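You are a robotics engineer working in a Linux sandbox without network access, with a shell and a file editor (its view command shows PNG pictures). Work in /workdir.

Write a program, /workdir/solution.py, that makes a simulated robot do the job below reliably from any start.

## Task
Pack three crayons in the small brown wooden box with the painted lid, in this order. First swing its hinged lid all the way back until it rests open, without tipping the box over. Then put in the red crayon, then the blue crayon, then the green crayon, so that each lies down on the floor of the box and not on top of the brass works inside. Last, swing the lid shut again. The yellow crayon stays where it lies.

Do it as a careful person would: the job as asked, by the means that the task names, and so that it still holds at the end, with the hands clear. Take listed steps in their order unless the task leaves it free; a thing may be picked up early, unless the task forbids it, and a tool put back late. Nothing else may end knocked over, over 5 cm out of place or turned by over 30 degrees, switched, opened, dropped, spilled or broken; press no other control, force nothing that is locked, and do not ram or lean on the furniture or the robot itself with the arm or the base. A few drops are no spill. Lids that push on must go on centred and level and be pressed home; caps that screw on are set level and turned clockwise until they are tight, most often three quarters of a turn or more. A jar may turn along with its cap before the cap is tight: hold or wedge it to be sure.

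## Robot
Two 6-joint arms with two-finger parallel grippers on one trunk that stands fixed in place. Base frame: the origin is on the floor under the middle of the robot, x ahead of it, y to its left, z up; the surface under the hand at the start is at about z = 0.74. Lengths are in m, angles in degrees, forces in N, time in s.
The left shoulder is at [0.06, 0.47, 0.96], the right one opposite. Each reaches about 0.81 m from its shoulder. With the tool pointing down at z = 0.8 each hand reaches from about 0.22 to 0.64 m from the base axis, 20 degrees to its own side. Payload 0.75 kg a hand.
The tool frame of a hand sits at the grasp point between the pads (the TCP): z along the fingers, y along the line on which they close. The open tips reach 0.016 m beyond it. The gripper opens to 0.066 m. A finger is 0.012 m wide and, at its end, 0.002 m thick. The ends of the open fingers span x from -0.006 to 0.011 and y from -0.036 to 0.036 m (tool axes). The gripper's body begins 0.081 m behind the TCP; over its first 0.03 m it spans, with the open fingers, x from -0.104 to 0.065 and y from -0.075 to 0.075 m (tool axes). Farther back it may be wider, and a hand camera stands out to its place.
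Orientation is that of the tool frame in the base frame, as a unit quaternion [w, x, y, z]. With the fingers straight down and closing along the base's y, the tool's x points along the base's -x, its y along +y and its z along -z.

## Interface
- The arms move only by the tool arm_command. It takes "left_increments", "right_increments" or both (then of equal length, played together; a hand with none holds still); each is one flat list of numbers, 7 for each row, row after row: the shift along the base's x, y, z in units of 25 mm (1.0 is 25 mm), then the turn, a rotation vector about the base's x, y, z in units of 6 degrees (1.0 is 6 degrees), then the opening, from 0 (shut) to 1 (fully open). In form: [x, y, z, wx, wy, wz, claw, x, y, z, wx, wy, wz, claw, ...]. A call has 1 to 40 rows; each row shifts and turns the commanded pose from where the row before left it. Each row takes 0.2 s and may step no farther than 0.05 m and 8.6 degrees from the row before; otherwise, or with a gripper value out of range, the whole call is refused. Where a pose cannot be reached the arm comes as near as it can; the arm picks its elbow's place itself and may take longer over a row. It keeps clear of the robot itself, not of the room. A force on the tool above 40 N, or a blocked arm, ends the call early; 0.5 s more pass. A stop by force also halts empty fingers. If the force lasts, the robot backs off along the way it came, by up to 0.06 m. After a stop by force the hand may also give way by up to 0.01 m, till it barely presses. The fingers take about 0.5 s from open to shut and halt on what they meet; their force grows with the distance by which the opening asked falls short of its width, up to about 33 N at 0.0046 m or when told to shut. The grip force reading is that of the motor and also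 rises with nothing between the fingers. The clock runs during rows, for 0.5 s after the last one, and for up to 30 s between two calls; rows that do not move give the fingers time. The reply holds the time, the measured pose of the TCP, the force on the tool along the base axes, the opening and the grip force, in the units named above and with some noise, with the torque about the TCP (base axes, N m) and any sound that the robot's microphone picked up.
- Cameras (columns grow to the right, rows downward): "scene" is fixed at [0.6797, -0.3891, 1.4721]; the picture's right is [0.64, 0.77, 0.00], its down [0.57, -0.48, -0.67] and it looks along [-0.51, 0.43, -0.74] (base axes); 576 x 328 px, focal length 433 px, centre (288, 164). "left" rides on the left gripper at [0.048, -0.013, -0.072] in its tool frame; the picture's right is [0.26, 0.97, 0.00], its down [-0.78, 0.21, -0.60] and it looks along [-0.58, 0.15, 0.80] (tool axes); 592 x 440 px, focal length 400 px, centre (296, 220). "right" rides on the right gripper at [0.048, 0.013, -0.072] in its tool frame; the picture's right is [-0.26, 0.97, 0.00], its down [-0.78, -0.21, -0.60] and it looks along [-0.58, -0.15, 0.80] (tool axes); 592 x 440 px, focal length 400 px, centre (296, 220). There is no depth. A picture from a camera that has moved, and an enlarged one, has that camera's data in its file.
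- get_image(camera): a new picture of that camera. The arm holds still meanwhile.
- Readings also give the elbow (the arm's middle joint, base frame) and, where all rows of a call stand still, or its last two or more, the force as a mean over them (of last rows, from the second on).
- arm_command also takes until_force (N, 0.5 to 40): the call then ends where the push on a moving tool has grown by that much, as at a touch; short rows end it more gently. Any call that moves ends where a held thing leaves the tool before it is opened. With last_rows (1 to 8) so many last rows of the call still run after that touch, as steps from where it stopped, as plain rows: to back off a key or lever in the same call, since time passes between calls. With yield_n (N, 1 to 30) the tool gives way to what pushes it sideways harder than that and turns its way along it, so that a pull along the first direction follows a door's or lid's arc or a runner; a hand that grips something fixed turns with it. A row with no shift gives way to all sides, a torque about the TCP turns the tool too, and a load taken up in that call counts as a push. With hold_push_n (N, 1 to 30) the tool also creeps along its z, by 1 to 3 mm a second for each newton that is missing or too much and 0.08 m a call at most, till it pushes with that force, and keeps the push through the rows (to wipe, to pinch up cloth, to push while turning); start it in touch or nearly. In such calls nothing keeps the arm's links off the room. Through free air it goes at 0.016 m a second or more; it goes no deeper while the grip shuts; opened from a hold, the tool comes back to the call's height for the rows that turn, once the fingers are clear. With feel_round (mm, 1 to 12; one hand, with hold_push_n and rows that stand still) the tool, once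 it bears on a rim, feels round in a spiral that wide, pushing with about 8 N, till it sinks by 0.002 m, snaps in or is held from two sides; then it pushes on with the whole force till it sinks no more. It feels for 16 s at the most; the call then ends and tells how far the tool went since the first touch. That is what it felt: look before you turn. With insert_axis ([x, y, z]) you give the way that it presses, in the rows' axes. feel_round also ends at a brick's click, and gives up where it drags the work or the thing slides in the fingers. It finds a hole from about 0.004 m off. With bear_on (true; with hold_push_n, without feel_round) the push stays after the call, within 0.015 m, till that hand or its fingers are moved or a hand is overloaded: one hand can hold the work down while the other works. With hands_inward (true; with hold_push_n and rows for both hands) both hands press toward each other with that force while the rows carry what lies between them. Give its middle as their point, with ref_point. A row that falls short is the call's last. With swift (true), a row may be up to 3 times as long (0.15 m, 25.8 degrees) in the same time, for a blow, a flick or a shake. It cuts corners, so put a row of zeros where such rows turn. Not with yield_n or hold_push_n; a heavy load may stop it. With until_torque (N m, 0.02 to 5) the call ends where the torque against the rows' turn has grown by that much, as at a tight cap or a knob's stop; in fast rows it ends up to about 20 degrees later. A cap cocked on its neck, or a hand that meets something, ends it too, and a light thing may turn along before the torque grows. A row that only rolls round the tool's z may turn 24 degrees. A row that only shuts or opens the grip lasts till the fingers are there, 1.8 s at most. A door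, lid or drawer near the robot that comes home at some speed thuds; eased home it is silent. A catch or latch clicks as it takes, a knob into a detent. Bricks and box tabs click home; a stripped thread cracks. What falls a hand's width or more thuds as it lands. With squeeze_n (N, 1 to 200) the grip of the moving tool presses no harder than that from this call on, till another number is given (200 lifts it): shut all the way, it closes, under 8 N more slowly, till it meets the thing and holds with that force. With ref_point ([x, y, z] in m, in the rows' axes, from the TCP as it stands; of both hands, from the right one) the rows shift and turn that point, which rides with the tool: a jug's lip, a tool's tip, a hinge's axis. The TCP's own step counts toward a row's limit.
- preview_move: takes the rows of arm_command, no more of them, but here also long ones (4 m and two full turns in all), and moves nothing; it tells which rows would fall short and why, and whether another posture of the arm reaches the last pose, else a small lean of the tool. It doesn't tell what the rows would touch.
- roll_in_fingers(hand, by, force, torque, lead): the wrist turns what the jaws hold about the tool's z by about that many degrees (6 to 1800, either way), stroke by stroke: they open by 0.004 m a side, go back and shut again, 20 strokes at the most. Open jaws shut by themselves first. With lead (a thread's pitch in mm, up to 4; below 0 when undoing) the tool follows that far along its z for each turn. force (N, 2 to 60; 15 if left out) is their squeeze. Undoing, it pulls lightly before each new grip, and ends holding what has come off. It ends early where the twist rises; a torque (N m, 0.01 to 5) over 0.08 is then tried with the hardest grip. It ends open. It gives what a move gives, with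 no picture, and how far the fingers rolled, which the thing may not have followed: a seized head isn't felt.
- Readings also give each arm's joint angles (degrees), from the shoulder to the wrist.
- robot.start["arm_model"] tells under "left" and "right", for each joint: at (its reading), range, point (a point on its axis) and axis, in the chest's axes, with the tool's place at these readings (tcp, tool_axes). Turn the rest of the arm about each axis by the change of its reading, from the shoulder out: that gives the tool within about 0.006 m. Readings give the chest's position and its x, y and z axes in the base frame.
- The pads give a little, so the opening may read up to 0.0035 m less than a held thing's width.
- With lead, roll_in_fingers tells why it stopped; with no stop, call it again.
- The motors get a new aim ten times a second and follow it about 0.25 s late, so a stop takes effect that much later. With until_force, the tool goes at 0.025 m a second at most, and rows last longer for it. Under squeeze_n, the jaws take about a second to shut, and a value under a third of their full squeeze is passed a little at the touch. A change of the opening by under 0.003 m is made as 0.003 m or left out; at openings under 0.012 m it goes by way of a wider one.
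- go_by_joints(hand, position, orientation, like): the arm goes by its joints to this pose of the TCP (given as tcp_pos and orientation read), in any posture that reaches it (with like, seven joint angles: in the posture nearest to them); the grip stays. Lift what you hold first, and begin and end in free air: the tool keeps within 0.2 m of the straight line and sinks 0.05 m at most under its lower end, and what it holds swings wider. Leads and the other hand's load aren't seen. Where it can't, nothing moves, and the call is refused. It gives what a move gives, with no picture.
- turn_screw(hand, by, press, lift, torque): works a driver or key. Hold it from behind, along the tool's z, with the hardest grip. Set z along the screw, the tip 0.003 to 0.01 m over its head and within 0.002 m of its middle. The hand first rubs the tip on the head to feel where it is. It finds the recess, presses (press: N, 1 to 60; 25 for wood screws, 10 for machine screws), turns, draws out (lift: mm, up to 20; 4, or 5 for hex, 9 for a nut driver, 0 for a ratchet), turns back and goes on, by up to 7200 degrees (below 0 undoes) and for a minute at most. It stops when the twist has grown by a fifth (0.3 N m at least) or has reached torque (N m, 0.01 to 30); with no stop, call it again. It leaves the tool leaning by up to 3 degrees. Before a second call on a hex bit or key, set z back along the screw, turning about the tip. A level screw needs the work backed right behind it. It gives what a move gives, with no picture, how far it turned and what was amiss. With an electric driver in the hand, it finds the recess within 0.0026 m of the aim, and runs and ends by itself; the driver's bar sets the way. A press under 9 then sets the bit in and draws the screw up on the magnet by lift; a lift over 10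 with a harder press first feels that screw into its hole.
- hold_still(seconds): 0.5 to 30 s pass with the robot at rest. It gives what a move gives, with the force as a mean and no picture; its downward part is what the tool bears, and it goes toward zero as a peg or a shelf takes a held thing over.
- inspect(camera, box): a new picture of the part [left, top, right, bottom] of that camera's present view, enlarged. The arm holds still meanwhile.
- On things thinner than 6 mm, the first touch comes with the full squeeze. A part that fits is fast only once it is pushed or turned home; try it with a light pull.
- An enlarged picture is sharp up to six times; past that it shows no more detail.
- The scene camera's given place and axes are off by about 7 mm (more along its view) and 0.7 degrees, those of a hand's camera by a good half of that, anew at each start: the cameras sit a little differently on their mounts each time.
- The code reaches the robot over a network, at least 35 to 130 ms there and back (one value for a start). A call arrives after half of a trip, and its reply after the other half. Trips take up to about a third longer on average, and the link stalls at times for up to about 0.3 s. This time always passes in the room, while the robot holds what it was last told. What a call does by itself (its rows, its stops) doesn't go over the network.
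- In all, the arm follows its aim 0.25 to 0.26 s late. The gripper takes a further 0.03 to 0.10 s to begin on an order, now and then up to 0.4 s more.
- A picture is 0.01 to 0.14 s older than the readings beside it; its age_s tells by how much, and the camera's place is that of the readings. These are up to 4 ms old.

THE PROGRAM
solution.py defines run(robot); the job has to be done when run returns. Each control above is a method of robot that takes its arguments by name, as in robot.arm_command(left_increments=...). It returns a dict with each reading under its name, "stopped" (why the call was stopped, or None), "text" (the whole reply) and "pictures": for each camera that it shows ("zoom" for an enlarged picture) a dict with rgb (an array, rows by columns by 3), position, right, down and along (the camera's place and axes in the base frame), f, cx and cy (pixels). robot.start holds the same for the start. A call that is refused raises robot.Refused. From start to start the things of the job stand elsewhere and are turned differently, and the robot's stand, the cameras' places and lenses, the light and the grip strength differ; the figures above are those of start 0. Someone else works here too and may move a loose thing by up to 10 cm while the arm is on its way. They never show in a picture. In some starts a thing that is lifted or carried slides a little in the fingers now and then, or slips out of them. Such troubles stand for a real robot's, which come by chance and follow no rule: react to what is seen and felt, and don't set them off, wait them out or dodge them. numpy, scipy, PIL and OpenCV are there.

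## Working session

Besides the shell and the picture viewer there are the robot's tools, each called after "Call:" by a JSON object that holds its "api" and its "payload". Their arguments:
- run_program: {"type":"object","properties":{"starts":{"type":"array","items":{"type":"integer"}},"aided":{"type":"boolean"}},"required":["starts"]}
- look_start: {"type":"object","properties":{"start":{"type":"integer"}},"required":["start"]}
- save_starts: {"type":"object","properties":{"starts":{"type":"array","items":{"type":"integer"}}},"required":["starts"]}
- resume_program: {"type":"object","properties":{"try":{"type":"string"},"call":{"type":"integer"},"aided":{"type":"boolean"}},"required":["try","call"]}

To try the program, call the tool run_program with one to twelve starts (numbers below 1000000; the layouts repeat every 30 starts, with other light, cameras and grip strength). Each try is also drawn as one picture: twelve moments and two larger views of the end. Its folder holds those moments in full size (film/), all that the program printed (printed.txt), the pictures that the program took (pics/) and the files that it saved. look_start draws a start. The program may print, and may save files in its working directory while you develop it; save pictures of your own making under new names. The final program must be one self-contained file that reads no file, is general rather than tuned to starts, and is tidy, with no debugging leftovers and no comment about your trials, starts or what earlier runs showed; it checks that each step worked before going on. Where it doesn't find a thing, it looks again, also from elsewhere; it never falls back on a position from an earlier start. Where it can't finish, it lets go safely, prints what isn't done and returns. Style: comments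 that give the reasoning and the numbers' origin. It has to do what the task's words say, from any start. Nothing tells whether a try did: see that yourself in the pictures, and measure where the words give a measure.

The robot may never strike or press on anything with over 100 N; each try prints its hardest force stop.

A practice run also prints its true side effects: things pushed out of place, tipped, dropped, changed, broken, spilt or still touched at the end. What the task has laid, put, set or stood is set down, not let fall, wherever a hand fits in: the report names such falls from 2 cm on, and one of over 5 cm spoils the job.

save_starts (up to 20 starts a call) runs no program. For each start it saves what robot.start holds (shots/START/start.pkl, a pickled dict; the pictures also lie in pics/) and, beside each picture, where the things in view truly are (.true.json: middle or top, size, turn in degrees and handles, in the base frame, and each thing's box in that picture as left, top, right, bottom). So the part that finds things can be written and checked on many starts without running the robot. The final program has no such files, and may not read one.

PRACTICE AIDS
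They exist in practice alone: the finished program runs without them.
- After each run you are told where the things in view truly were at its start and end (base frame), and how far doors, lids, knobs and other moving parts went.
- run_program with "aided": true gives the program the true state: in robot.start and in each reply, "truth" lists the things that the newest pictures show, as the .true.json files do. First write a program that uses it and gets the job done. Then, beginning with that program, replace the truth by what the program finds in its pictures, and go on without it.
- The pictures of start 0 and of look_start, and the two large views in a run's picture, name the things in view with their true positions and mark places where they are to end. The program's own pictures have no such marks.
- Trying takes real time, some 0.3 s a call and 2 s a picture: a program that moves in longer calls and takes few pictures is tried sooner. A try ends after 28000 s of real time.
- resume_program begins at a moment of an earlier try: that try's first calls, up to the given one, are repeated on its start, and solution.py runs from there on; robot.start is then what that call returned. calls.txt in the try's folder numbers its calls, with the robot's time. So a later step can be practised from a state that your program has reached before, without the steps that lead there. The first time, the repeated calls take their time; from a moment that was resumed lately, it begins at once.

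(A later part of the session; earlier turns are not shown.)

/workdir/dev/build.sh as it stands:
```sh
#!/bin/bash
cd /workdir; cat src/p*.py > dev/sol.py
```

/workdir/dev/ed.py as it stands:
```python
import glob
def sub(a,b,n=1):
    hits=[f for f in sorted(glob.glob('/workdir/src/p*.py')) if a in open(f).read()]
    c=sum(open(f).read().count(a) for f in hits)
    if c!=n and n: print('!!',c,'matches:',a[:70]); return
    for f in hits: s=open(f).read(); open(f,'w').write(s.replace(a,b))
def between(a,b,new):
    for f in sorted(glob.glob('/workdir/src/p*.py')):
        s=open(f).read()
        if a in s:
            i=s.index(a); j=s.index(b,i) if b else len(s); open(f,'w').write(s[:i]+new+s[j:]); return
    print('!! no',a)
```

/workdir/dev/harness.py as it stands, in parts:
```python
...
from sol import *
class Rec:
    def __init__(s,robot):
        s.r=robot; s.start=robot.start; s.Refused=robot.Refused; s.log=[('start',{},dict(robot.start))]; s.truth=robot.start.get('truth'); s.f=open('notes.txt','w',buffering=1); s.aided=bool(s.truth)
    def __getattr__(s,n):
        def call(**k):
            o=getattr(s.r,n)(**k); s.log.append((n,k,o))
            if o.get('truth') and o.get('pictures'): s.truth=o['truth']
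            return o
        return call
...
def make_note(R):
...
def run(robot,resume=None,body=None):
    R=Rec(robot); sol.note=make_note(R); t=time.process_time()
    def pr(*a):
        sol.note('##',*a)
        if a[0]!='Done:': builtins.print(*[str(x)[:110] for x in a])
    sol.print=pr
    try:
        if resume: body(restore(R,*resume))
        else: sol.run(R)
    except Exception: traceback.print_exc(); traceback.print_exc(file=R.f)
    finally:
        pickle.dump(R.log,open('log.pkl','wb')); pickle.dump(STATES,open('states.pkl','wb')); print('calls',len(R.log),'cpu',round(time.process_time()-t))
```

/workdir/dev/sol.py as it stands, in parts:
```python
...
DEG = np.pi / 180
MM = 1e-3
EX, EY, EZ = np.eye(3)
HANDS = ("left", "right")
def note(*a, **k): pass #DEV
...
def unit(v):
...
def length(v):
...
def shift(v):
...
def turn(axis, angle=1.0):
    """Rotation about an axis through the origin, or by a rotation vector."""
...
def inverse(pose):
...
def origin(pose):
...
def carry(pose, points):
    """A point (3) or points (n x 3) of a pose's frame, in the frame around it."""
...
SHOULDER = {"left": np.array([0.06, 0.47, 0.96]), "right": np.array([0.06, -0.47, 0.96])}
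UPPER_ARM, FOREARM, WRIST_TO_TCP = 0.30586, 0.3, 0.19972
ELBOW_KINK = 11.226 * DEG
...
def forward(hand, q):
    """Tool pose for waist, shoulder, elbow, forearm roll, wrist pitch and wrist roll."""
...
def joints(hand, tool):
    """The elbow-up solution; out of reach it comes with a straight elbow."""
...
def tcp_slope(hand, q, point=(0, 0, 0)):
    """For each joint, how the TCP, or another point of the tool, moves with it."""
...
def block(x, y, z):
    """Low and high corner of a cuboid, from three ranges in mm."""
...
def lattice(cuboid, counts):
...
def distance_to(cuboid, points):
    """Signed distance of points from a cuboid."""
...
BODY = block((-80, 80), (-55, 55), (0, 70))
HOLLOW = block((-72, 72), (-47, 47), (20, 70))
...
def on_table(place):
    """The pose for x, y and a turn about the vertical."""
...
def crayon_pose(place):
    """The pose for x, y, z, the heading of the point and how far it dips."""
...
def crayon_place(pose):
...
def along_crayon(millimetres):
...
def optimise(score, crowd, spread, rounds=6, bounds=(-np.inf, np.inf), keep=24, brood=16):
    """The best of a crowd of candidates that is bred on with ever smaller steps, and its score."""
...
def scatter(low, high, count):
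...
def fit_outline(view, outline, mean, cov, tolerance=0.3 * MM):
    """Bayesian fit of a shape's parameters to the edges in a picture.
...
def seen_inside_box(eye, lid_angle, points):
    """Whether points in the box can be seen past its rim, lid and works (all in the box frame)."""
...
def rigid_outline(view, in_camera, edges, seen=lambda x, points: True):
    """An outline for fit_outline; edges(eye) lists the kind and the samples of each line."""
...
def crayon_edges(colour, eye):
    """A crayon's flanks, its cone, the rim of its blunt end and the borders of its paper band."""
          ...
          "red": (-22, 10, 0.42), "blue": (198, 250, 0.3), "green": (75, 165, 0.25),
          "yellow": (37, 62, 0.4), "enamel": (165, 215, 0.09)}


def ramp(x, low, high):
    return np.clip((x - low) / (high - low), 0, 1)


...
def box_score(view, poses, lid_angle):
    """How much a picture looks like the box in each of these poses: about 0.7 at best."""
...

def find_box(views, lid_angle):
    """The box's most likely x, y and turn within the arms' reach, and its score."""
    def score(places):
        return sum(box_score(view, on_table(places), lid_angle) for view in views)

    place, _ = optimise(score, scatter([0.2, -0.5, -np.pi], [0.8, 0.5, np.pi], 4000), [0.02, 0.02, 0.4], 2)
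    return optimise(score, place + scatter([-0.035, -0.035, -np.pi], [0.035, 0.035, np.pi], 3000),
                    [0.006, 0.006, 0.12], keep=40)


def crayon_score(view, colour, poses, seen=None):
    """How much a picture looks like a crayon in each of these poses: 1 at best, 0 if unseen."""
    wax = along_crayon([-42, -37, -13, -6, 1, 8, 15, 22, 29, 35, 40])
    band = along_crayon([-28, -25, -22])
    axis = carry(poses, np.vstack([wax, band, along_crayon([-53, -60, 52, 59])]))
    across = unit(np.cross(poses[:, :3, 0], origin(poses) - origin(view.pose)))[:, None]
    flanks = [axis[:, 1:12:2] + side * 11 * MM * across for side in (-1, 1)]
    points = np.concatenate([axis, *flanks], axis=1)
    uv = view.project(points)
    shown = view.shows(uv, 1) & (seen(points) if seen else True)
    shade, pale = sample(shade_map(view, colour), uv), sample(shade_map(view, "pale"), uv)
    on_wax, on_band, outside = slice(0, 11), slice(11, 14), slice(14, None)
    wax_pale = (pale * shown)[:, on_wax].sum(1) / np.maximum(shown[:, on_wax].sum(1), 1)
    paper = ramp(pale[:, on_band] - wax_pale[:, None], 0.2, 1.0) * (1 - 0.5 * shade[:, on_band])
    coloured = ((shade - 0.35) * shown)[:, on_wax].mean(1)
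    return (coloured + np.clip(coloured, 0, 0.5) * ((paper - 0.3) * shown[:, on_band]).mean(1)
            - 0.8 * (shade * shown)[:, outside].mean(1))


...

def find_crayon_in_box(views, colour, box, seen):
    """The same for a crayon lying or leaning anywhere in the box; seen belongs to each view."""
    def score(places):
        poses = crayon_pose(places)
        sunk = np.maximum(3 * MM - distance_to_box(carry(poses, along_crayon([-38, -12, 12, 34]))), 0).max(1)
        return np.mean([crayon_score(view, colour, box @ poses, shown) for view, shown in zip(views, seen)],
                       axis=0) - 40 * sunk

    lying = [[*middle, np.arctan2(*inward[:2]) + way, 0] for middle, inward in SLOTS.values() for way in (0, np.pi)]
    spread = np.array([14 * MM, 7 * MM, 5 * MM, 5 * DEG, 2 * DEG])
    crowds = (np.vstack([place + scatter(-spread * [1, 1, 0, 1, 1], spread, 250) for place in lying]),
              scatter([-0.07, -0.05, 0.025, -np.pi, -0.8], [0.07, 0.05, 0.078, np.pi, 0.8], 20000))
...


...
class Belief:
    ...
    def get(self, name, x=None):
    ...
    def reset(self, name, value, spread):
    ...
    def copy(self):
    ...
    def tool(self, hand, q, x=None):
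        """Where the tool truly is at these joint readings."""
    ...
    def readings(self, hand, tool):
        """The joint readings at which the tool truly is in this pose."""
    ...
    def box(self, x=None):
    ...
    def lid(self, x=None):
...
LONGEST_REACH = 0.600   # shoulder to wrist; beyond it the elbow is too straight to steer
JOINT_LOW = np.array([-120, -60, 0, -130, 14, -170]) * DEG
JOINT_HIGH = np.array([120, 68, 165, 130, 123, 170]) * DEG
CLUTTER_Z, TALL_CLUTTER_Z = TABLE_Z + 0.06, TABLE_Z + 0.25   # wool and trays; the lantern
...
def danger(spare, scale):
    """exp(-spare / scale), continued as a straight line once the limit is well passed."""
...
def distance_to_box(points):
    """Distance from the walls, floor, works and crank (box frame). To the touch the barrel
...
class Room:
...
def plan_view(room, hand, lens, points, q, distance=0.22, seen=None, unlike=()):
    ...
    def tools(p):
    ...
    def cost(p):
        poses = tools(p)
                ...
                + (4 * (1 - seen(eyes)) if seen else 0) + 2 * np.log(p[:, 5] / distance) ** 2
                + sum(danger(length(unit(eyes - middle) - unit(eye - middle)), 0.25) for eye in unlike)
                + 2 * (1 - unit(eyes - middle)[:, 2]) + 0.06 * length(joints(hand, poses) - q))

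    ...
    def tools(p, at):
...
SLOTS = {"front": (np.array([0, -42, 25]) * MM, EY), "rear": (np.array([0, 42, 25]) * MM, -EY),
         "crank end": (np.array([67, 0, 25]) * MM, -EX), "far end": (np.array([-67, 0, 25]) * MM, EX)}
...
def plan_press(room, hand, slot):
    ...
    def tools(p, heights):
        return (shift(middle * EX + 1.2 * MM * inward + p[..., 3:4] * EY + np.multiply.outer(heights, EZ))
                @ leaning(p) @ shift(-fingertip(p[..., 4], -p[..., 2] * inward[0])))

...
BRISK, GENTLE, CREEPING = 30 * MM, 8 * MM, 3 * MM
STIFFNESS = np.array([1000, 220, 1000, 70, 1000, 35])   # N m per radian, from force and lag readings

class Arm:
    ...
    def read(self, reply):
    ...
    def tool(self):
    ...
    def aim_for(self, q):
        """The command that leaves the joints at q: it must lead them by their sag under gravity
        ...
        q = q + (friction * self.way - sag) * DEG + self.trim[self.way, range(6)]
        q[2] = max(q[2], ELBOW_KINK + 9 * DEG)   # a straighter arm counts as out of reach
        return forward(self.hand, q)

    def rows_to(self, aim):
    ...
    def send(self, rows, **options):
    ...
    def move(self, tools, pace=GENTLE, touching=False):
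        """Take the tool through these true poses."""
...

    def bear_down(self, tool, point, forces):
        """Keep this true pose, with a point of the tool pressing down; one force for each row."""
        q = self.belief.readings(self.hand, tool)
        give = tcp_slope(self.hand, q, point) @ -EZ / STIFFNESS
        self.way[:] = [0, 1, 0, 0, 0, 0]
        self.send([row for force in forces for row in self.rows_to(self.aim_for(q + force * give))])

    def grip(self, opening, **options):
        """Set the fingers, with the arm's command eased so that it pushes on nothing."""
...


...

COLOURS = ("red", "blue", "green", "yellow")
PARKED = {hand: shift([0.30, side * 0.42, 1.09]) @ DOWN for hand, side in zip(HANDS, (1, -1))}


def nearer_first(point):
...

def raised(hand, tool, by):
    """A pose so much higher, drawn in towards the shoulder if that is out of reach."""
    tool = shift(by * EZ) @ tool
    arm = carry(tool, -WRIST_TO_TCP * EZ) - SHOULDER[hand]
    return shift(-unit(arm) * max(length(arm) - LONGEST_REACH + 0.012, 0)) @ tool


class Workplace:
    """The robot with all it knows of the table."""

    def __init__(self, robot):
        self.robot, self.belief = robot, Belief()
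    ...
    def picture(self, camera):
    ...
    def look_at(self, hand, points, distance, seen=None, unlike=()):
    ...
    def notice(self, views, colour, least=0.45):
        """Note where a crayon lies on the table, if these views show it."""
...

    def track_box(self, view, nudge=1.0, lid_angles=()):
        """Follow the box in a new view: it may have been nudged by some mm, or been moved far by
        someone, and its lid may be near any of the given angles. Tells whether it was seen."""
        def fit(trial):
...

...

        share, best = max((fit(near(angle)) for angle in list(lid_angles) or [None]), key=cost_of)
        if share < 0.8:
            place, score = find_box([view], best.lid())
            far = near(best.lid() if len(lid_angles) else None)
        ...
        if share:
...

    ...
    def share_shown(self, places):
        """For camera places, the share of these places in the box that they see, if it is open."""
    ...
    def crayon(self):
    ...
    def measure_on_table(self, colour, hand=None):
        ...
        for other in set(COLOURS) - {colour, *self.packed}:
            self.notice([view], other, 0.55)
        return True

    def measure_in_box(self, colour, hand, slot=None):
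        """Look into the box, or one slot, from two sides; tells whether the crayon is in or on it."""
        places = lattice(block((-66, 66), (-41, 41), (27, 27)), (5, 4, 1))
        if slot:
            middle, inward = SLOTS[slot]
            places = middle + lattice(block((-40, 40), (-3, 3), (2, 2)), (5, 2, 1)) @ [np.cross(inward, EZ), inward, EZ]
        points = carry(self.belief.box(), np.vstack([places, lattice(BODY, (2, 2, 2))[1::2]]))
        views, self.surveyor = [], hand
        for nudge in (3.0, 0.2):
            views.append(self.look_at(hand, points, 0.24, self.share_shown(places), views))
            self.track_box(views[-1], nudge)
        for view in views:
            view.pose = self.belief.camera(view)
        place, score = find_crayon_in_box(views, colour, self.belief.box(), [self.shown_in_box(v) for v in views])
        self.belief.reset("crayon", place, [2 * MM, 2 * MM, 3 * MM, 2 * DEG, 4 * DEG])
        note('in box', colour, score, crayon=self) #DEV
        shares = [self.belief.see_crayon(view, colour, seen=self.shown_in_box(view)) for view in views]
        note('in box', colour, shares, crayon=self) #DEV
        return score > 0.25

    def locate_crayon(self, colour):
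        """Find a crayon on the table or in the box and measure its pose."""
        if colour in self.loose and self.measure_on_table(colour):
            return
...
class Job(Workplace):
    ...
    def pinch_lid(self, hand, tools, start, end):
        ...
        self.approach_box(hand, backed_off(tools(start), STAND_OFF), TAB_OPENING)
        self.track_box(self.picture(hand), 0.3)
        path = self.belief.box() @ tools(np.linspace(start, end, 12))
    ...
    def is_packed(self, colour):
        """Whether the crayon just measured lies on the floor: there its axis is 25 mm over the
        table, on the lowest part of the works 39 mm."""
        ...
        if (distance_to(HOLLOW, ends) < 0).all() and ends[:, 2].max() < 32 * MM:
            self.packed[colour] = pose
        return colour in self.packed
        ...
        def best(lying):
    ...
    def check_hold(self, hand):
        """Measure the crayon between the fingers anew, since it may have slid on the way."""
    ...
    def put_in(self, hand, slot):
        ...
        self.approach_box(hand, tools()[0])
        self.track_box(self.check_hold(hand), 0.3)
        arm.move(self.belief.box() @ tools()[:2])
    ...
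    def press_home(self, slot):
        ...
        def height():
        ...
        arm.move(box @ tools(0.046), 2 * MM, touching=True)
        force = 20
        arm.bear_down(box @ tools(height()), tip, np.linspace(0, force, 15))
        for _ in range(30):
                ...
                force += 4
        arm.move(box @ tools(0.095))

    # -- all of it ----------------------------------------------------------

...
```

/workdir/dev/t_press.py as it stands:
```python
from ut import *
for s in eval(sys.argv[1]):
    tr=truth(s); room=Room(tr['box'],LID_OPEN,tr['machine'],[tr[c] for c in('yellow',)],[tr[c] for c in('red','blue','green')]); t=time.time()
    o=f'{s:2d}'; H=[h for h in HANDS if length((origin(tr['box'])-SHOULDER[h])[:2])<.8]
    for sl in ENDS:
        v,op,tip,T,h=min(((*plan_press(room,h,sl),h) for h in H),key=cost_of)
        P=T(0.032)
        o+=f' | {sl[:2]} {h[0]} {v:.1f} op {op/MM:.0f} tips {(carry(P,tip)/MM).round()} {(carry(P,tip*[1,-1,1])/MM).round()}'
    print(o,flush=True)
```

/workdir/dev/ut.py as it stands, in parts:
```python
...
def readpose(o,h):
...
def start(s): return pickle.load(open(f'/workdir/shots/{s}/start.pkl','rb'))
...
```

```bash
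cd /workdir/dev; cat > t1.py <<'E'
from ut import *
import glob
X=[]
for d in glob.glob('/workdir/runs/02[23]*'):
  L=pickle.load(open(d+'/log.pkl','rb'))
  for h in HANDS:
    A=None
    for i,(n,kw,o) in enumerate(L):
        if n=='go_by_joints' and kw['hand']==h: A=readpose({h+'_tcp_pos':kw['position'],h+'_orientation':kw['orientation']},h)
        elif n=='arm_command' and h+'_increments' in kw and A is not None:
            for r in np.reshape(kw[h+'_increments'],(-1,7)):
                p=origin(A)+r[:3]*.025; A=turn(r[3:6]*6*DEG)@A; A[:3,3]=p
            if o['stopped'] or 'out of reach' in o['text']: A=None; continue
        else: continue
        T=readpose(o,h); q=joints(h,T)
        X.append([(joints(h,A)-q)[0]/DEG,(np.cross(origin(T)-SHOULDER[h],o[h+'_contact_force'])+o[h+'_moment'])[2]])
X=np.array(X)
for a,b in zip(np.arange(-.7,.7,.1),np.arange(-.6,.8,.1)):
    m=(X[:,0]>a)&(X[:,0]<=b)
    if m.any(): print(m.sum(),X[m].mean(0).round(2))
E
python t1.py
cat > e1.py <<'E'
from ed import *
between("def find_crayon_in_box(views, colour, box, seen):",None,'''def find_crayon_in_box(views, colour, lid_angle):
    """The same for a crayon lying or leaning anywhere in the box, with all poses in the box frame."""
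    def seen(view):
        return lambda points: seen_inside_box(origin(view.pose), lid_angle, points)

    def score(places):
        poses = crayon_pose(places)
        sunk = np.maximum(3 * MM - distance_to_box(carry(poses, along_crayon([-38, -12, 12, 34]))), 0).max(1)
        return np.mean([crayon_score(view, colour, poses, seen(view)) for view in views], axis=0) - 40 * sunk

    def outline(view):
        return rigid_outline(view, lambda x: inverse(view.pose) @ crayon_pose(x), lambda eye: crayon_edges(colour, eye),
                             lambda x, points: seen(view)(carry(crayon_pose(x), points)))

    lying = [[*middle, np.arctan2(*inward[:2]) + way, 0] for middle, inward in SLOTS.values() for way in (0, np.pi)]
    spread = np.array([14 * MM, 7 * MM, 5 * MM, 5 * DEG, 2 * DEG])
    crowds = (np.vstack([place + scatter(-spread * [1, 1, 0, 1, 1], spread, 250) for place in lying]),
              scatter([-0.07, -0.05, 0.025, -np.pi, -0.8], [0.07, 0.05, 0.078, np.pi, 0.8], 20000))
    place, value = max((optimise(score, crowd, [4 * MM, 4 * MM, 4 * MM, 8 * DEG, 8 * DEG], 7, keep=50)
                        for crowd in crowds), key=lambda found: found[1])
    # Colour alone leaves the height open by a centimetre; the edges in all views settle it.
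    for order in (views, views[::-1]):
        cov = np.diag(np.square([3 * MM, 3 * MM, 8 * MM, 3 * DEG, 10 * DEG]))
        for view in order:
            *fitted, share, count = fit_outline(view, outline(view), place, cov, 0.6 * MM)
            if share > 0.4 and count >= 10 and score(fitted[0][None])[0] > 0.5 * value:
                place, cov = fitted
    return place, value
''')
between("    def measure_in_box(self","    def locate_crayon",'''    def measure_in_box(self, colour, hand, slot=None):
        """Look into the box, or one slot, from several sides; tells whether the crayon is in or on it."""
        places = lattice(block((-66, 66), (-41, 41), (27, 27)), (5, 4, 1))
        if slot:
            middle, inward = SLOTS[slot]
            places = middle + lattice(block((-40, 40), (-3, 3), (3, 3)), (5, 2, 1)) @ [np.cross(inward, EZ), inward, EZ]
        points = np.vstack([places, lattice(BODY, (2, 2, 2))[1::2]])
        views, from_box, self.surveyor = [], [], hand
        for nudge in (3.0, 0.2, 0.2, 0.2):
            views.append(self.look_at(hand, carry(self.belief.box(), points), 0.24, self.share_shown(places), views))
            self.track_box(views[-1], nudge)
            from_box.append(copy.copy(views[-1]))
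            from_box[-1].pose = inverse(self.belief.box()) @ views[-1].pose
            if len(views) > 1:
                place, score = find_crayon_in_box(from_box, colour, self.belief.lid())
                self.belief.reset("crayon", crayon_place(self.belief.box() @ crayon_pose(place)),
                                  [MM, MM, 2 * MM, DEG, 2 * DEG])
                note('in box', colour, score, crayon=self) #DEV
                if score < 0.25 or abs(place[2] - FLOOR_LIMIT) > 3 * MM:
                    break
        return score > 0.25

''')
sub('''COLOURS = ("red", "blue", "green", "yellow")
''','''COLOURS = ("red", "blue", "green", "yellow")
# On the box's floor a crayon's axis is 25 mm over the table, on the lowest part of the works 39 mm.
FLOOR_LIMIT = 33 * MM
''')
between("        \"\"\"Whether the crayon just measured lies on the floor: there","            self.packed[colour] = pose",'''        """Whether the crayon just measured lies flat on the box's floor."""
        pose = inverse(self.belief.box()) @ self.crayon()
        if distance_to(HOLLOW, origin(pose)) < 2 * MM and origin(pose)[2] < FLOOR_LIMIT and abs(pose[2, 0]) < 0.17:
''')
sub("sum(danger(length(unit(eyes - middle) - unit(eye - middle)), 0.25) for eye in unlike)","sum(2.5 * danger(length(unit(eyes - middle) - unit(eye - middle)), 0.25) for eye in unlike)")
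# far search
between("def find_box(views, lid_angle):","def crayon_score",'''def find_box(views, lid_angle, near=None):
    """The box's most likely x, y and turn, within the arms' reach or near a place, and its score."""
    def score(places):
        return sum(box_score(view, on_table(places), lid_angle) for view in views)

    middle, half = ([0.5, 0, 0], np.array([0.3, 0.5, np.pi])) if near is None else (near, MOVED_AT_MOST)
    bounds = middle - half, middle + half
    place, _ = optimise(score, scatter(*bounds, 4000), [0.02, 0.02, 0.4], 2, bounds)
    crowd = place + scatter([-0.035, -0.035, -half[2]], [0.035, 0.035, half[2]], 3000)
    return optimise(score, crowd, [0.006, 0.006, 0.12], keep=40)


''')
sub('''def ramp(x, low, high):''','''MOVED_AT_MOST = np.array([0.11, 0.11, 45 * DEG])   # by the other worker, between two looks


def ramp(x, low, high):''')
sub('''(165, 215, 0.09)}


MOVED''','''(165, 215, 0.09)}
MOVED''')
sub("def track_box(self, view, nudge=1.0, lid_angles=()):","def track_box(self, view, nudge=1.0, lid_angles=(), search=True):")
sub('''it may have been nudged by some mm, or been moved far by
        someone, and its lid''','''it may have been nudged by some mm or, with search, been moved
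        far by someone, and its lid''')
sub('''        if share < 0.8:
            place, score = find_box([view], best.lid())''','''        if search and share < 0.8:
            place, score = find_box([view], best.lid(), self.belief.get("box"))''')
sub("self.track_box(self.picture(hand), 0.3)","self.track_box(self.picture(hand), 0.3, search=False)")
sub("self.track_box(self.check_hold(hand), 0.3)","self.track_box(self.check_hold(hand), 0.3, search=False)",2)
# limits
sub("JOINT_LOW = np.array([-120, -60, 0, -130, 14, -170]) * DEG\nJOINT_HIGH = np.array([120, 68, 165, 130, 123, 170]) * DEG","JOINT_LOW = np.array([-120, -60, 0, -130, 14, -166]) * DEG\nJOINT_HIGH = np.array([120, 68, 165, 130, 123, 166]) * DEG")
sub('''        q[2] = max(q[2], ELBOW_KINK + 9 * DEG)   # a straighter arm counts as out of reach
''','''        q[2] = max(q[2], ELBOW_KINK + 9 * DEG)   # a straighter arm counts as out of reach
        q[5] = np.clip(q[5], -174 * DEG, 174 * DEG)
''')
between("def raised(hand, tool, by):","class Workplace",'''def raised(hand, tool, by):
    """A pose so much higher, drawn in towards the shoulder if that is out of reach."""
    higher = shift(by * EZ) @ tool
    arm = carry(higher, -WRIST_TO_TCP * EZ) - SHOULDER[hand]
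    q = joints(hand, shift(-unit(arm) * max(length(arm) - LONGEST_REACH + 0.012, 0)) @ higher)
    # The rolls stay as they are, since they may be near the ends of their ranges.
    q[[3, 5]] = joints(hand, tool)[[3, 5]]
    return forward(hand, q)


''')
sub("self.notice([view], other, 0.55)","self.notice([view], other, 0.75)")
# press
between("    def bear_down(self","    def grip(self",'''    def bear_down(self, tool, point, forces):
        """Keep this true pose, with a point of the tool pushing down; one force vector for each row."""
        q = self.belief.readings(self.hand, tool)
        gives = forces @ tcp_slope(self.hand, q, point).T / STIFFNESS
        self.way[:] = [0, 1, 0, 0, 0, 0]
        self.send([row for give in gives for row in self.rows_to(self.aim_for(q + give))])

''')
sub("STIFFNESS = np.array([1000, 220,","STIFFNESS = np.array([130, 220,")
between("        force = 20\n","        arm.move(box @ tools(0.095))\n\n    # -- all",'''        # The crayon rolls over under a finger on its inner half, so the push leans towards the wall.
        force, way = 20, -EZ - 0.12 * SLOTS[slot][1] @ box[:3, :3].T
        arm.bear_down(box @ tools(height()), tip, np.outer(np.linspace(0, force, 15), way))
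        for _ in range(40):
            before = height()
            arm.bear_down(box @ tools(before), tip, np.outer([force] * 30, way))
            note('press', force, carry(inverse(box) @ arm.tool(), tip) / MM) #DEV
            if before - height() < 0.3 * MM:
                if before < 0.036 or force > 25:
                    break
                force += 4
''')
sub("middle * EX + 1.2 * MM * inward","middle * EX - 0.5 * MM * inward")
E
python e1.py; ./build.sh; python t_press.py 'range(0,30,3)'; python - <<'E'
import pickle
S=pickle.load(open('/workdir/shots/0/start.pkl','rb'))
print([(j['range']) for j in S['arm_model']['left']['joints']] if 'joints' in S['arm_model']['left'] else S['arm_model']['left'])
E
```

```text
2 [-0.65  0.34]
3 [-0.41 -0.31]
17 [-0.34  0.62]
44 [-0.24 -0.03]
109 [-0.15  0.25]
201 [-0.04  0.13]
199 [ 0.04 -0.22]
130 [ 0.15 -0.13]
61 [ 0.24 -0.22]
34 [ 0.34 -0.58]
12 [ 0.45 -0.95]
3 [ 0.53 -0.97]
1 [0.64 0.17]
 0 | cr r 0.5 op 28 tips [68.  5. 32.] [95. -7. 33.] | fa l 0.3 op 28 tips [-68.   6.  32.] [-97.   6.  30.]
 3 | cr l 67.7 op 28 tips [68.  2. 32.] [89. -4. 52.] | fa l 0.4 op 28 tips [-68.   6.  32.] [-97.   6.  29.]
 6 | cr r 1.3 op 28 tips [68. -1. 32.] [95. -8. 42.] | fa r 0.3 op 28 tips [-68.   6.  32.] [-97.   7.  30.]
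 9 | cr r 0.5 op 66 tips [68.  7. 32.] [135.   7.  26.] | fa l 1.3 op 66 tips [-68.   2.  32.] [-130.  -23.   21.]
12 | cr l 0.5 op 66 tips [68.  6. 32.] [135.   5.  26.] | fa r 5.8 op 66 tips [-68.  -7.  32.] [-134.    1.   22.]
15 | cr l 0.5 op 66 tips [68.  8. 32.] [135.   9.  26.] | fa l 13.6 op 28 tips [-68. -12.  32.] [-91. -30.  31.]
18 | cr r 0.4 op 66 tips [68.  6. 32.] [135.   6.  26.] | fa l 0.3 op 28 tips [-68.   7.  32.] [-97.   6.  30.]
21 | cr l 0.4 op 66 tips [68.  7. 32.] [135.   4.  26.] | fa r 23.7 op 66 tips [-68. -11.  32.] [-127.  -30.   58.]
24 | cr l 0.5 op 28 tips [68.  5. 32.] [95. -7. 34.] | fa l 0.4 op 28 tips [-68.   7.  32.] [-97.   9.  30.]
27 | cr r 0.6 op 28 tips [68.  2. 32.] [95. -7. 39.] | fa r 0.3 op 28 tips [-68.   6.  32.] [-97.   7.  30.]
{'at': [51.26, 13.6, 0.0, 76.57, -0.03, 90.55, 51.14], 'range': [[-175.0, 175.0], [-104.0, 70.0], [0.0, 0.0], [2.0, 178.0], [-175.0, 175.0], [-105.0, 126.0], [-175.0, 175.0]], 'point': [[0.06, 0.47, -0.048], [0.06, 0.47, 0.0], [0.06, 0.47, 0.0], [0.1404, 0.3698, 0.2776], [0.2655, 0.2138, 0.277], [0.3281, 0.1358, 0.2767], [0.3273, 0.1369, 0.1719]], 'axis': [[0.0, 0.0, -1.0], [0.78, 0.6258, 0.0], [0.0, 0.0, 0.0], [0.78, 0.6258, 0.0], [-0.6258, 0.78, 0.003], [0.78, 0.6258, 0.0005], [0.0075, -0.0102, 0.9999]], 'slides': [False, False, False, False, False, False, False], 'tcp': [0.3267, 0.1379, 0.077], 'tool_axes': [[-1.0, 0.0014, 0.0067], [0.0014, 0.9999, 0.0102], [-0.0067, 0.0102, -0.9999]]}
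```

```bash
cd /workdir/dev; python - <<'E'
s=open('harness.py').read()
s=s.replace("    R=Rec(robot); sol.note=make_note(R); t=time.process_time()\n","    R=Rec(robot); sol.note=make_note(R); t=time.process_time(); open('sol_used.txt','w').write(SOURCE)\n").replace("class Rec:","SOURCE=open(sol.__file__).read()\nclass Rec:")
open('harness.py','w').write(s)
E
```

```text
(no output)
```

Call:
{"api": "run_program", "payload": {"starts": [3,4,6,7,8,9], "aided": true}}

```text
start 3: the program ran to its end; ended at 703 s after 262 calls; force stops 5, the hardest at 40 N; side effects: music box was pushed out of place; picture: runs/024_start3/film.png
truly, at the start (base frame, m): music box lid middle [0.644, 0.166, 0.816], turned to -0.0 degrees (shut 0.0, open 100.0); wax crayon middle [0.522, -0.209, 0.745], turned -145.0 degrees; music box middle [0.644, 0.168, 0.775], turned -5.0 degrees; wax crayon middle [0.343, 0.101, 0.745], turned 32.0 degrees; wax crayon middle [0.455, -0.066, 0.745], turned -73.0 degrees; wind-up lantern middle [0.269, 0.622, 0.855], turned -45.0 degrees; lantern crank middle [0.219, 0.572, 0.769], turned to -0.0 degrees (shut 0.0, open 360.0); wool winder crank middle [0.37, 0.448, 0.795], turned to 0.0 degrees (shut 0.0, open 360.0); winder cone middle [0.445, 0.445, 0.825], turned to 0.0 degrees (shut 0.0, open 360.0)
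truly, at the end (base frame, m): music box lid middle [0.698, 0.277, 0.866], turned to 100.0 degrees (shut 0.0, open 100.0); wax crayon middle [0.641, 0.181, 0.765], turned 62.0 degrees; music box middle [0.664, 0.215, 0.775], turned -28.0 degrees; wax crayon middle [0.685, 0.251, 0.765], turned 62.0 degrees; wax crayon middle [0.605, 0.245, 0.765], turned 151.0 degrees; winder cone middle [0.445, 0.445, 0.825], turned to 0.0 degrees (shut 0.0, open 360.0); wool winder crank middle [0.37, 0.448, 0.795], turned to 0.0 degrees (shut 0.0, open 360.0); wind-up lantern middle [0.269, 0.622, 0.855], turned -45.0 degrees; wool ball middle [0.328, 0.353, 0.767], turned 135.0 degrees; lantern crank middle [0.219, 0.572, 0.769], turned to -0.0 degrees (shut 0.0, open 360.0); wool ball middle [0.396, 0.288, 0.764], turned 136.0 degrees; wool winder middle [0.484, 0.407, 0.765], turned -45.0 degrees; cotton patch middle [0.12, 0.403, 0.74], its own corners [[-0.021, 0.403, 0.74], [0.12, 0.262, 0.74], [0.262, 0.403, 0.74], [0.12, 0.544, 0.74]], 100% lying open; wax crayon middle [0.29, 0.177, 0.745], turned 135.0 degrees
truly, parts that move: music box lid turns from 0 (shut) to 100 (open) degrees: -0 at the start, -0 to 100 on the way, 100 at the end; lantern crank turns from 0 (shut) to 360 (open) degrees: -0 at the start, -0 to -0 on the way, -0 at the end; wool winder crank turns from 0 (shut) to 360 (open) degrees: 0 at the start, 0 to 0 on the way, 0 at the end; winder cone turns from 0 (shut) to 360 (open) degrees: 0 at the start, 0 to 0 on the way, 0 at the end; music box crank turns from 0 (shut) to 360 (open) degrees: -0 at the start, -0 to -0 on the way, -0 at the end; presser foot slides from 0 (shut) to 16 (open) mm: 0.3 at the start, 0.3 to 0.3 on the way, 0.3 at the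 end; sewing needle bar slides from 0 (shut) to 22 (open) mm: 0.4 at the start, 0.4 to 0.4 on the way, 0.4 at the end; sewing run button slides from 0 (shut) to 3 (open) mm: -0 at the start, -0 to -0 on the way, -0 at the end
Lid: stopped in row 10 (left hand): the arm was blocked; the commanded pose is now the measured one
Setback: stopped in row 10 (left hand): the force on the tool passed its limit at 40 N (the readings are from after the
Lid: stopped in row 4 (left hand): the force on the tool passed its limit at 40 N (the readings are from after the 
Lid: stopped in row 3 (left hand): the force on the tool passed its limit at 40 N (the readings are from after the 
Lid: stopped in row 10 (left hand): the force on the tool passed its limit at 40 N (the readings are from after the
Setback: stopped in row 9 (left hand): the arm was blocked; the commanded pose is now the measured one
Lid: stopped in row 4 (left hand): the force on the tool passed its limit at 40 N (the readings are from after the 
calls 263 cpu 124

start 4: the program ran to its end; ended at 531 s after 205 calls; force stops 0; side effects: none; picture: runs/024_start4/film.png
truly, at the start (base frame, m): music box lid middle [0.447, 0.082, 0.816], turned to -0.0 degrees (shut 0.0, open 100.0); wax crayon middle [0.398, -0.167, 0.745], turned 112.0 degrees; music box middle [0.447, 0.083, 0.775], turned 3.0 degrees; wax crayon middle [0.314, 0.154, 0.745], turned -17.0 degrees; wax crayon middle [0.381, -0.013, 0.745], turned -67.0 degrees; sewing run button middle [0.555, -0.26, 0.93], slid to -0.0 (shut 0.0, open 0.003); sewing needle bar middle [0.604, -0.255, 0.875], slid to 0.0004 (shut 0.0, open 0.022); presser foot middle [0.621, -0.214, 0.858], slid to 0.0003 (shut 0.0, open 0.016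); wax crayon middle [0.38, 0.27, 0.745], turned 90.0 degrees; music box crank middle [0.542, 0.105, 0.769], turned to -0.0 degrees (shut 0.0, open 360.0); wool ball middle [0.533, 0.274, 0.764], turned 91.0 degrees; sewing machine middle [0.602, -0.365, 0.876], turned -90.0 degrees
truly, at the end (base frame, m): music box lid middle [0.446, 0.085, 0.816], turned to -0.0 degrees (shut 0.0, open 100.0); music box middle [0.446, 0.086, 0.775], turned 3.0 degrees; stitch dial middle [0.535, -0.515, 0.9], turned to 0.0 degrees (shut 0.0, open 180.0); sewing run button middle [0.555, -0.26, 0.93], slid to -0.0 (shut 0.0, open 0.003); sewing hand wheel middle [0.61, -0.584, 0.945], turned to 0.0 degrees (shut 0.0, open 360.0); wax crayon middle [0.38, 0.27, 0.745], turned 90.0 degrees; sewing machine middle [0.602, -0.365, 0.876], turned -90.0 degrees; cotton patch middle [0.42, 0.55, 0.74], its own corners [[0.32, 0.65, 0.74], [0.32, 0.45, 0.74], [0.52, 0.45, 0.74], [0.52, 0.65, 0.74]], 100% lying open; sewing machine switch middle [0.506, -0.515, 0.77], turned to -10.0 degrees (shut -10.0, open 10.0); wool ball middle [0.532, 0.368, 0.767], turned 90.0 degrees; wool ball middle [0.533, 0.274, 0.764], turned 91.0 degrees; cotton reel middle [0.44, -0.65, 0.762], turned 90.0 degrees; wool winder crank middle [0.628, 0.405, 0.795], turned to 0.0 degrees (shut 0.0, open 360.0); cotton reel middle [0.49, -0.65, 0.762], turned 90.0 degrees
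truly, parts that move: music box lid turns from 0 (shut) to 100 (open) degrees: -0 at the start, -0 to 100 on the way, -0 at the end; sewing run button slides from 0 (shut) to 3 (open) mm: -0 at the start, -0 to -0 on the way, -0 at the end; sewing needle bar slides from 0 (shut) to 22 (open) mm: 0.4 at the start, 0.4 to 0.4 on the way, 0.4 at the end; presser foot slides from 0 (shut) to 16 (open) mm: 0.3 at the start, 0.3 to 0.3 on the way, 0.3 at the end; music box crank turns from 0 (shut) to 360 (open) degrees: -0 at the start, -0 to -0 on the way, -0 at the end; wool winder crank turns from 0 (shut) to 360 (open) degrees: 0 at the start, 0 to 0 on the way, 0 at the end; sewing machine switch turns from -10 (shut) to 10 (open) degrees: -10 at the start, -10 to -10 on the way, -10 at the end; winder cone turns from 0 (shut) to 360 (open) degrees: 0 at the start, 0 to 0 on the way, 0 at the end
calls 206 cpu 98

start 6: the program ran to its end; ended at 538 s after 202 calls; force stops 0; side effects: none; picture: runs/024_start6/film.png
truly, at the start (base frame, m): music box lid middle [0.505, -0.005, 0.816], turned to -0.0 degrees (shut 0.0, open 100.0); wax crayon middle [0.291, -0.102, 0.745], turned 46.0 degrees; music box middle [0.505, -0.004, 0.775], turned 5.0 degrees; wax crayon middle [0.331, 0.094, 0.745], turned -167.0 degrees; wax crayon middle [0.414, 0.146, 0.745], turned -43.0 degrees; wax crayon middle [0.38, 0.27, 0.745], turned 90.0 degrees; sewing run button middle [0.555, -0.26, 0.93], slid to -0.0 (shut 0.0, open 0.003); wool ball middle [0.533, 0.274, 0.764], turned 91.0 degrees; wool ball middle [0.532, 0.368, 0.767], turned 90.0 degrees; music box crank middle [0.599, 0.022, 0.769], turned to -0.0 degrees (shut 0.0, open 360.0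); presser foot middle [0.621, -0.214, 0.858], slid to 0.0003 (shut 0.0, open 0.016)
truly, at the end (base frame, m): music box lid middle [0.507, 0.002, 0.816], turned to -0.0 degrees (shut 0.0, open 100.0); music box middle [0.507, 0.003, 0.775], turned 3.0 degrees; wax crayon middle [0.497, -0.039, 0.765], turned 93.0 degrees; wax crayon middle [0.441, -0.002, 0.765], turned -177.0 degrees; stitch dial middle [0.535, -0.515, 0.9], turned to 0.0 degrees (shut 0.0, open 180.0); bobbin winder middle [0.61, -0.49, 1.014], slid to 0.0 (shut 0.0, open 0.02); sewing hand wheel middle [0.61, -0.584, 0.945], turned to 0.0 degrees (shut 0.0, open 360.0); wax crayon middle [0.38, 0.27, 0.745], turned 90.0 degrees; sewing machine middle [0.602, -0.365, 0.876], turned -90.0 degrees; sewing machine switch middle [0.506, -0.515, 0.77], turned to -10.0 degrees (shut -10.0, open 10.0); sewing needle bar middle [0.604, -0.255, 0.875], slid to 0.0004 (shut 0.0, open 0.022); cotton reel middle [0.44, -0.65, 0.762], turned 90.0 degrees; presser foot middle [0.621, -0.214, 0.858], slid to 0.0003 (shut 0.0, open 0.016)
truly, parts that move: music box lid turns from 0 (shut) to 100 (open) degrees: -0 at the start, -0 to 100 on the way, -0 at the end; sewing run button slides from 0 (shut) to 3 (open) mm: -0 at the start, -0 to -0 on the way, -0 at the end; music box crank turns from 0 (shut) to 360 (open) degrees: -0 at the start, -0 to -0 on the way, -0 at the end; presser foot slides from 0 (shut) to 16 (open) mm: 0.3 at the start, 0.3 to 0.3 on the way, 0.3 at the end; wool winder crank turns from 0 (shut) to 360 (open) degrees: 0 at the start, 0 to 0 on the way, 0 at the end; bobbin winder slides from 0 (shut) to 20 (open) mm: 0 at the start, 0 to 0 on the way, 0 at the end; winder cone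 turns from 0 (shut) to 360 (open) degrees: 0 at the start, 0 to 0 on the way, 0 at the end; sewing needle bar slides from 0 (shut) to 22 (open) mm: 0.4 at the start, 0.4 to 0.4 on the way, 0.4 at the end
calls 203 cpu 99

start 7: the program ran to its end; ended at 662 s after 226 calls; force stops 0; side effects: none; picture: runs/024_start7/film.png
truly, at the start (base frame, m): music box lid middle [0.53, 0.019, 0.816], turned to -0.0 degrees (shut 0.0, open 100.0); wax crayon middle [0.245, -0.082, 0.745], turned -24.0 degrees; music box middle [0.53, 0.018, 0.775], turned 177.0 degrees; wax crayon middle [0.33, 0.116, 0.745], turned -106.0 degrees; wax crayon middle [0.247, 0.016, 0.745], turned -79.0 degrees; sewing run button middle [0.505, -0.21, 0.93], slid to -0.0 (shut 0.0, open 0.003); music box crank middle [0.433, 0.006, 0.769], turned to -0.0 degrees (shut 0.0, open 360.0); presser foot middle [0.571, -0.164, 0.858], slid to 0.0003 (shut 0.0, open 0.016); wax crayon middle [0.33, 0.32, 0.745], turned 90.0 degrees; sewing machine middle [0.552, -0.315, 0.876], turned -90.0 degrees; bobbin winder middle [0.56, -0.44, 1.014], slid to 0.0 (shut 0.0, open 0.02); wool ball middle [0.483, 0.324, 0.764], turned 91.0 degrees
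truly, at the end (base frame, m): music box lid middle [0.532, 0.015, 0.816], turned to -0.0 degrees (shut 0.0, open 100.0); wax crayon middle [0.529, -0.028, 0.765], turned 88.0 degrees; music box middle [0.532, 0.014, 0.775], turned 177.0 degrees; wax crayon middle [0.466, 0.017, 0.765], turned -3.0 degrees; bobbin winder middle [0.56, -0.44, 1.014], slid to 0.0 (shut 0.0, open 0.02); stitch dial middle [0.485, -0.465, 0.9], turned to 0.0 degrees (shut 0.0, open 180.0); sewing hand wheel middle [0.56, -0.534, 0.945], turned to 0.0 degrees (shut 0.0, open 360.0); sewing machine middle [0.552, -0.315, 0.876], turned -90.0 degrees; sewing machine switch middle [0.456, -0.465, 0.77], turned to -10.0 degrees (shut -10.0, open 10.0); cotton reel middle [0.39, -0.6, 0.762], turned 90.0 degrees; cotton reel middle [0.44, -0.6, 0.762], turned 90.0 degrees; sewing needle bar middle [0.554, -0.205, 0.875], slid to 0.0004 (shut 0.0, open 0.022); cotton reel middle [0.49, -0.6, 0.762], turned 90.0 degrees
truly, parts that move: music box lid turns from 0 (shut) to 100 (open) degrees: -0 at the start, -0 to 100 on the way, -0 at the end; sewing run button slides from 0 (shut) to 3 (open) mm: -0 at the start, -0 to -0 on the way, -0 at the end; music box crank turns from 0 (shut) to 360 (open) degrees: -0 at the start, -0.3 to -0 on the way, -0.3 at the end; presser foot slides from 0 (shut) to 16 (open) mm: 0.3 at the start, 0.3 to 0.3 on the way, 0.3 at the end; bobbin winder slides from 0 (shut) to 20 (open) mm: 0 at the start, 0 to 0 on the way, 0 at the end; winder cone turns from 0 (shut) to 360 (open) degrees: 0 at the start, 0 to 0 on the way, 0 at the end; stitch dial turns from 0 (shut) to 180 (open) degrees: 0 at the start, 0 to 0 on the way, 0 at the end; sewing needle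 bar slides from 0 (shut) to 22 (open) mm: 0.4 at the start, 0.4 to 0.4 on the way, 0.4 at the end
Setback: the red crayon is not where it was
Setback: the red crayon is not where it was
Setback: the red crayon is not where it was
Setback: the red crayon is not where it was
calls 227 cpu 178

start 8: the program ran to its end; ended at 497 s after 193 calls; force stops 0; side effects: none; picture: runs/024_start8/film.png
truly, at the start (base frame, m): music box lid middle [0.455, 0.063, 0.816], turned to -0.0 degrees (shut 0.0, open 100.0); wax crayon middle [0.304, -0.067, 0.745], turned 130.0 degrees; music box middle [0.456, 0.064, 0.775], turned -30.0 degrees; wax crayon middle [0.28, 0.244, 0.745], turned 71.0 degrees; wax crayon middle [0.247, 0.175, 0.745], turned 83.0 degrees; sewing run button middle [0.455, -0.21, 0.93], slid to -0.0 (shut 0.0, open 0.003); presser foot middle [0.521, -0.164, 0.858], slid to 0.0003 (shut 0.0, open 0.016); wool ball middle [0.433, 0.324, 0.764], turned 91.0 degrees; wax crayon middle [0.28, 0.32, 0.745], turned 90.0 degrees; music box crank middle [0.548, 0.031, 0.769], turned to -0.0 degrees (shut 0.0, open 360.0); sewing machine middle [0.502, -0.315, 0.876], turned -90.0 degrees; wool ball middle [0.432, 0.418, 0.767], turned 90.0 degrees; winder cone middle [0.58, 0.4, 0.825], turned to 0.0 degrees (shut 0.0, open 360.0); bobbin winder middle [0.51, -0.44, 1.014], slid to 0.0 (shut 0.0, open 0.02); wool winder middle [0.58, 0.345, 0.765], turned -90.0 degrees; stitch dial middle [0.435, -0.465, 0.9], turned to 0.0 degrees (shut 0.0, open 180.0)
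truly, at the end (base frame, m): music box lid middle [0.455, 0.063, 0.816], turned to -0.0 degrees (shut 0.0, open 100.0); music box middle [0.456, 0.064, 0.775], turned -30.0 degrees; bobbin winder middle [0.51, -0.44, 1.014], slid to 0.0 (shut 0.0, open 0.02); stitch dial middle [0.435, -0.465, 0.9], turned to 0.0 degrees (shut 0.0, open 180.0); sewing hand wheel middle [0.51, -0.534, 0.945], turned to 0.0 degrees (shut 0.0, open 360.0); sewing run button middle [0.455, -0.21, 0.93], slid to -0.0 (shut 0.0, open 0.003); sewing machine middle [0.502, -0.315, 0.876], turned -90.0 degrees; sewing machine switch middle [0.406, -0.465, 0.77], turned to -10.0 degrees (shut -10.0, open 10.0); wool ball middle [0.432, 0.418, 0.767], turned 90.0 degrees; wax crayon middle [0.28, 0.32, 0.745], turned 90.0 degrees; wool ball middle [0.433, 0.324, 0.764], turned 91.0 degrees; sewing needle bar middle [0.504, -0.205, 0.875], slid to 0.0004 (shut 0.0, open 0.022); cotton reel middle [0.34, -0.6, 0.762], turned 90.0 degrees; cotton reel middle [0.39, -0.6, 0.762], turned 90.0 degrees; cotton reel middle [0.44, -0.6, 0.762], turned 90.0 degrees; presser foot middle [0.521, -0.164, 0.858], slid to 0.0003 (shut 0.0, open 0.016)
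truly, parts that move: music box lid turns from 0 (shut) to 100 (open) degrees: -0 at the start, -0 to 100 on the way, -0 at the end; sewing run button slides from 0 (shut) to 3 (open) mm: -0 at the start, -0 to -0 on the way, -0 at the end; presser foot slides from 0 (shut) to 16 (open) mm: 0.3 at the start, 0.3 to 0.3 on the way, 0.3 at the end; music box crank turns from 0 (shut) to 360 (open) degrees: -0 at the start, -0 to -0 on the way, -0 at the end; winder cone turns from 0 (shut) to 360 (open) degrees: 0 at the start, 0 to 0 on the way, 0 at the end; bobbin winder slides from 0 (shut) to 20 (open) mm: 0 at the start, 0 to 0 on the way, 0 at the end; stitch dial turns from 0 (shut) to 180 (open) degrees: 0 at the start, 0 to 0 on the way, 0 at the end; sewing machine switch turns from -10 (shut) to 10 (open) degrees: -10 at the start, -10 to -10 on the way, -10 at the end
calls 194 cpu 87

start 9: the program ran to its end; ended at 581 s after 204 calls; force stops 0; side effects: none; picture: runs/024_start9/film.png
truly, at the start (base frame, m): music box lid middle [0.586, -0.017, 0.816], turned to -0.0 degrees (shut 0.0, open 100.0); wax crayon middle [0.246, -0.242, 0.745], turned 123.0 degrees; music box middle [0.587, -0.018, 0.775], turned -122.0 degrees; wax crayon middle [0.349, 0.162, 0.745], turned 36.0 degrees; wax crayon middle [0.297, 0.039, 0.745], turned -33.0 degrees; wax crayon middle [0.33, 0.22, 0.745], turned 90.0 degrees; wool ball middle [0.483, 0.224, 0.764], turned 91.0 degrees; sewing run button middle [0.505, -0.31, 0.93], slid to -0.0 (shut 0.0, open 0.003); wool ball middle [0.482, 0.318, 0.767], turned 90.0 degrees; music box crank middle [0.552, -0.109, 0.769], turned to -0.0 degrees (shut 0.0, open 360.0); winder cone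 middle [0.63, 0.3, 0.825], turned to 0.0 degrees (shut 0.0, open 360.0); presser foot middle [0.571, -0.264, 0.858], slid to 0.0003 (shut 0.0, open 0.016); wool winder crank middle [0.578, 0.355, 0.795], turned to 0.0 degrees (shut 0.0, open 360.0); wool winder middle [0.63, 0.245, 0.765], turned -90.0 degrees
truly, at the end (base frame, m): music box lid middle [0.591, -0.021, 0.816], turned to -0.0 degrees (shut 0.0, open 100.0); wax crayon middle [0.556, -0.002, 0.765], turned 148.0 degrees; music box middle [0.592, -0.022, 0.775], turned -122.0 degrees; wax crayon middle [0.627, -0.039, 0.765], turned 150.0 degrees; wax crayon middle [0.558, -0.079, 0.765], turned 58.0 degrees; sewing run button middle [0.505, -0.31, 0.93], slid to -0.0 (shut 0.0, open 0.003); bobbin winder middle [0.56, -0.54, 1.014], slid to 0.0 (shut 0.0, open 0.02); stitch dial middle [0.485, -0.565, 0.9], turned to 0.0 degrees (shut 0.0, open 180.0); sewing machine middle [0.552, -0.415, 0.876], turned -90.0 degrees; cotton patch middle [0.37, 0.5, 0.74], its own corners [[0.27, 0.6, 0.74], [0.27, 0.4, 0.74], [0.47, 0.4, 0.74], [0.47, 0.6, 0.74]], 100% lying open; sewing hand wheel middle [0.56, -0.634, 0.945], turned to 0.0 degrees (shut 0.0, open 360.0); sewing machine switch middle [0.456, -0.565, 0.77], turned to -10.0 degrees (shut -10.0, open 10.0); wool ball middle [0.482, 0.318, 0.767], turned 90.0 degrees; presser foot middle [0.571, -0.264, 0.858], slid to 0.0003 (shut 0.0, open 0.016); wool winder crank middle [0.578, 0.355, 0.795], turned to 0.0 degrees (shut 0.0, open 360.0); wool ball middle [0.483, 0.224, 0.764], turned 91.0 degrees
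truly, parts that move: music box lid turns from 0 (shut) to 100 (open) degrees: -0 at the start, -0 to 100 on the way, -0 at the end; sewing run button slides from 0 (shut) to 3 (open) mm: -0 at the start, -0 to -0 on the way, -0 at the end; music box crank turns from 0 (shut) to 360 (open) degrees: -0 at the start, -0 to 0.3 on the way, 0.2 at the end; winder cone turns from 0 (shut) to 360 (open) degrees: 0 at the start, 0 to 0 on the way, 0 at the end; presser foot slides from 0 (shut) to 16 (open) mm: 0.3 at the start, 0.3 to 0.3 on the way, 0.3 at the end; wool winder crank turns from 0 (shut) to 360 (open) degrees: 0 at the start, 0 to 0 on the way, 0 at the end; lantern crank turns from 0 (shut) to 360 (open) degrees: -0 at the start, -0 to -0 on the way, -0 at the end; lantern switch turns from -10 (shut) to 10 (open) degrees: -10 at the start, -10 to -10 on the way, -10 at the end
calls 205 cpu 109
```

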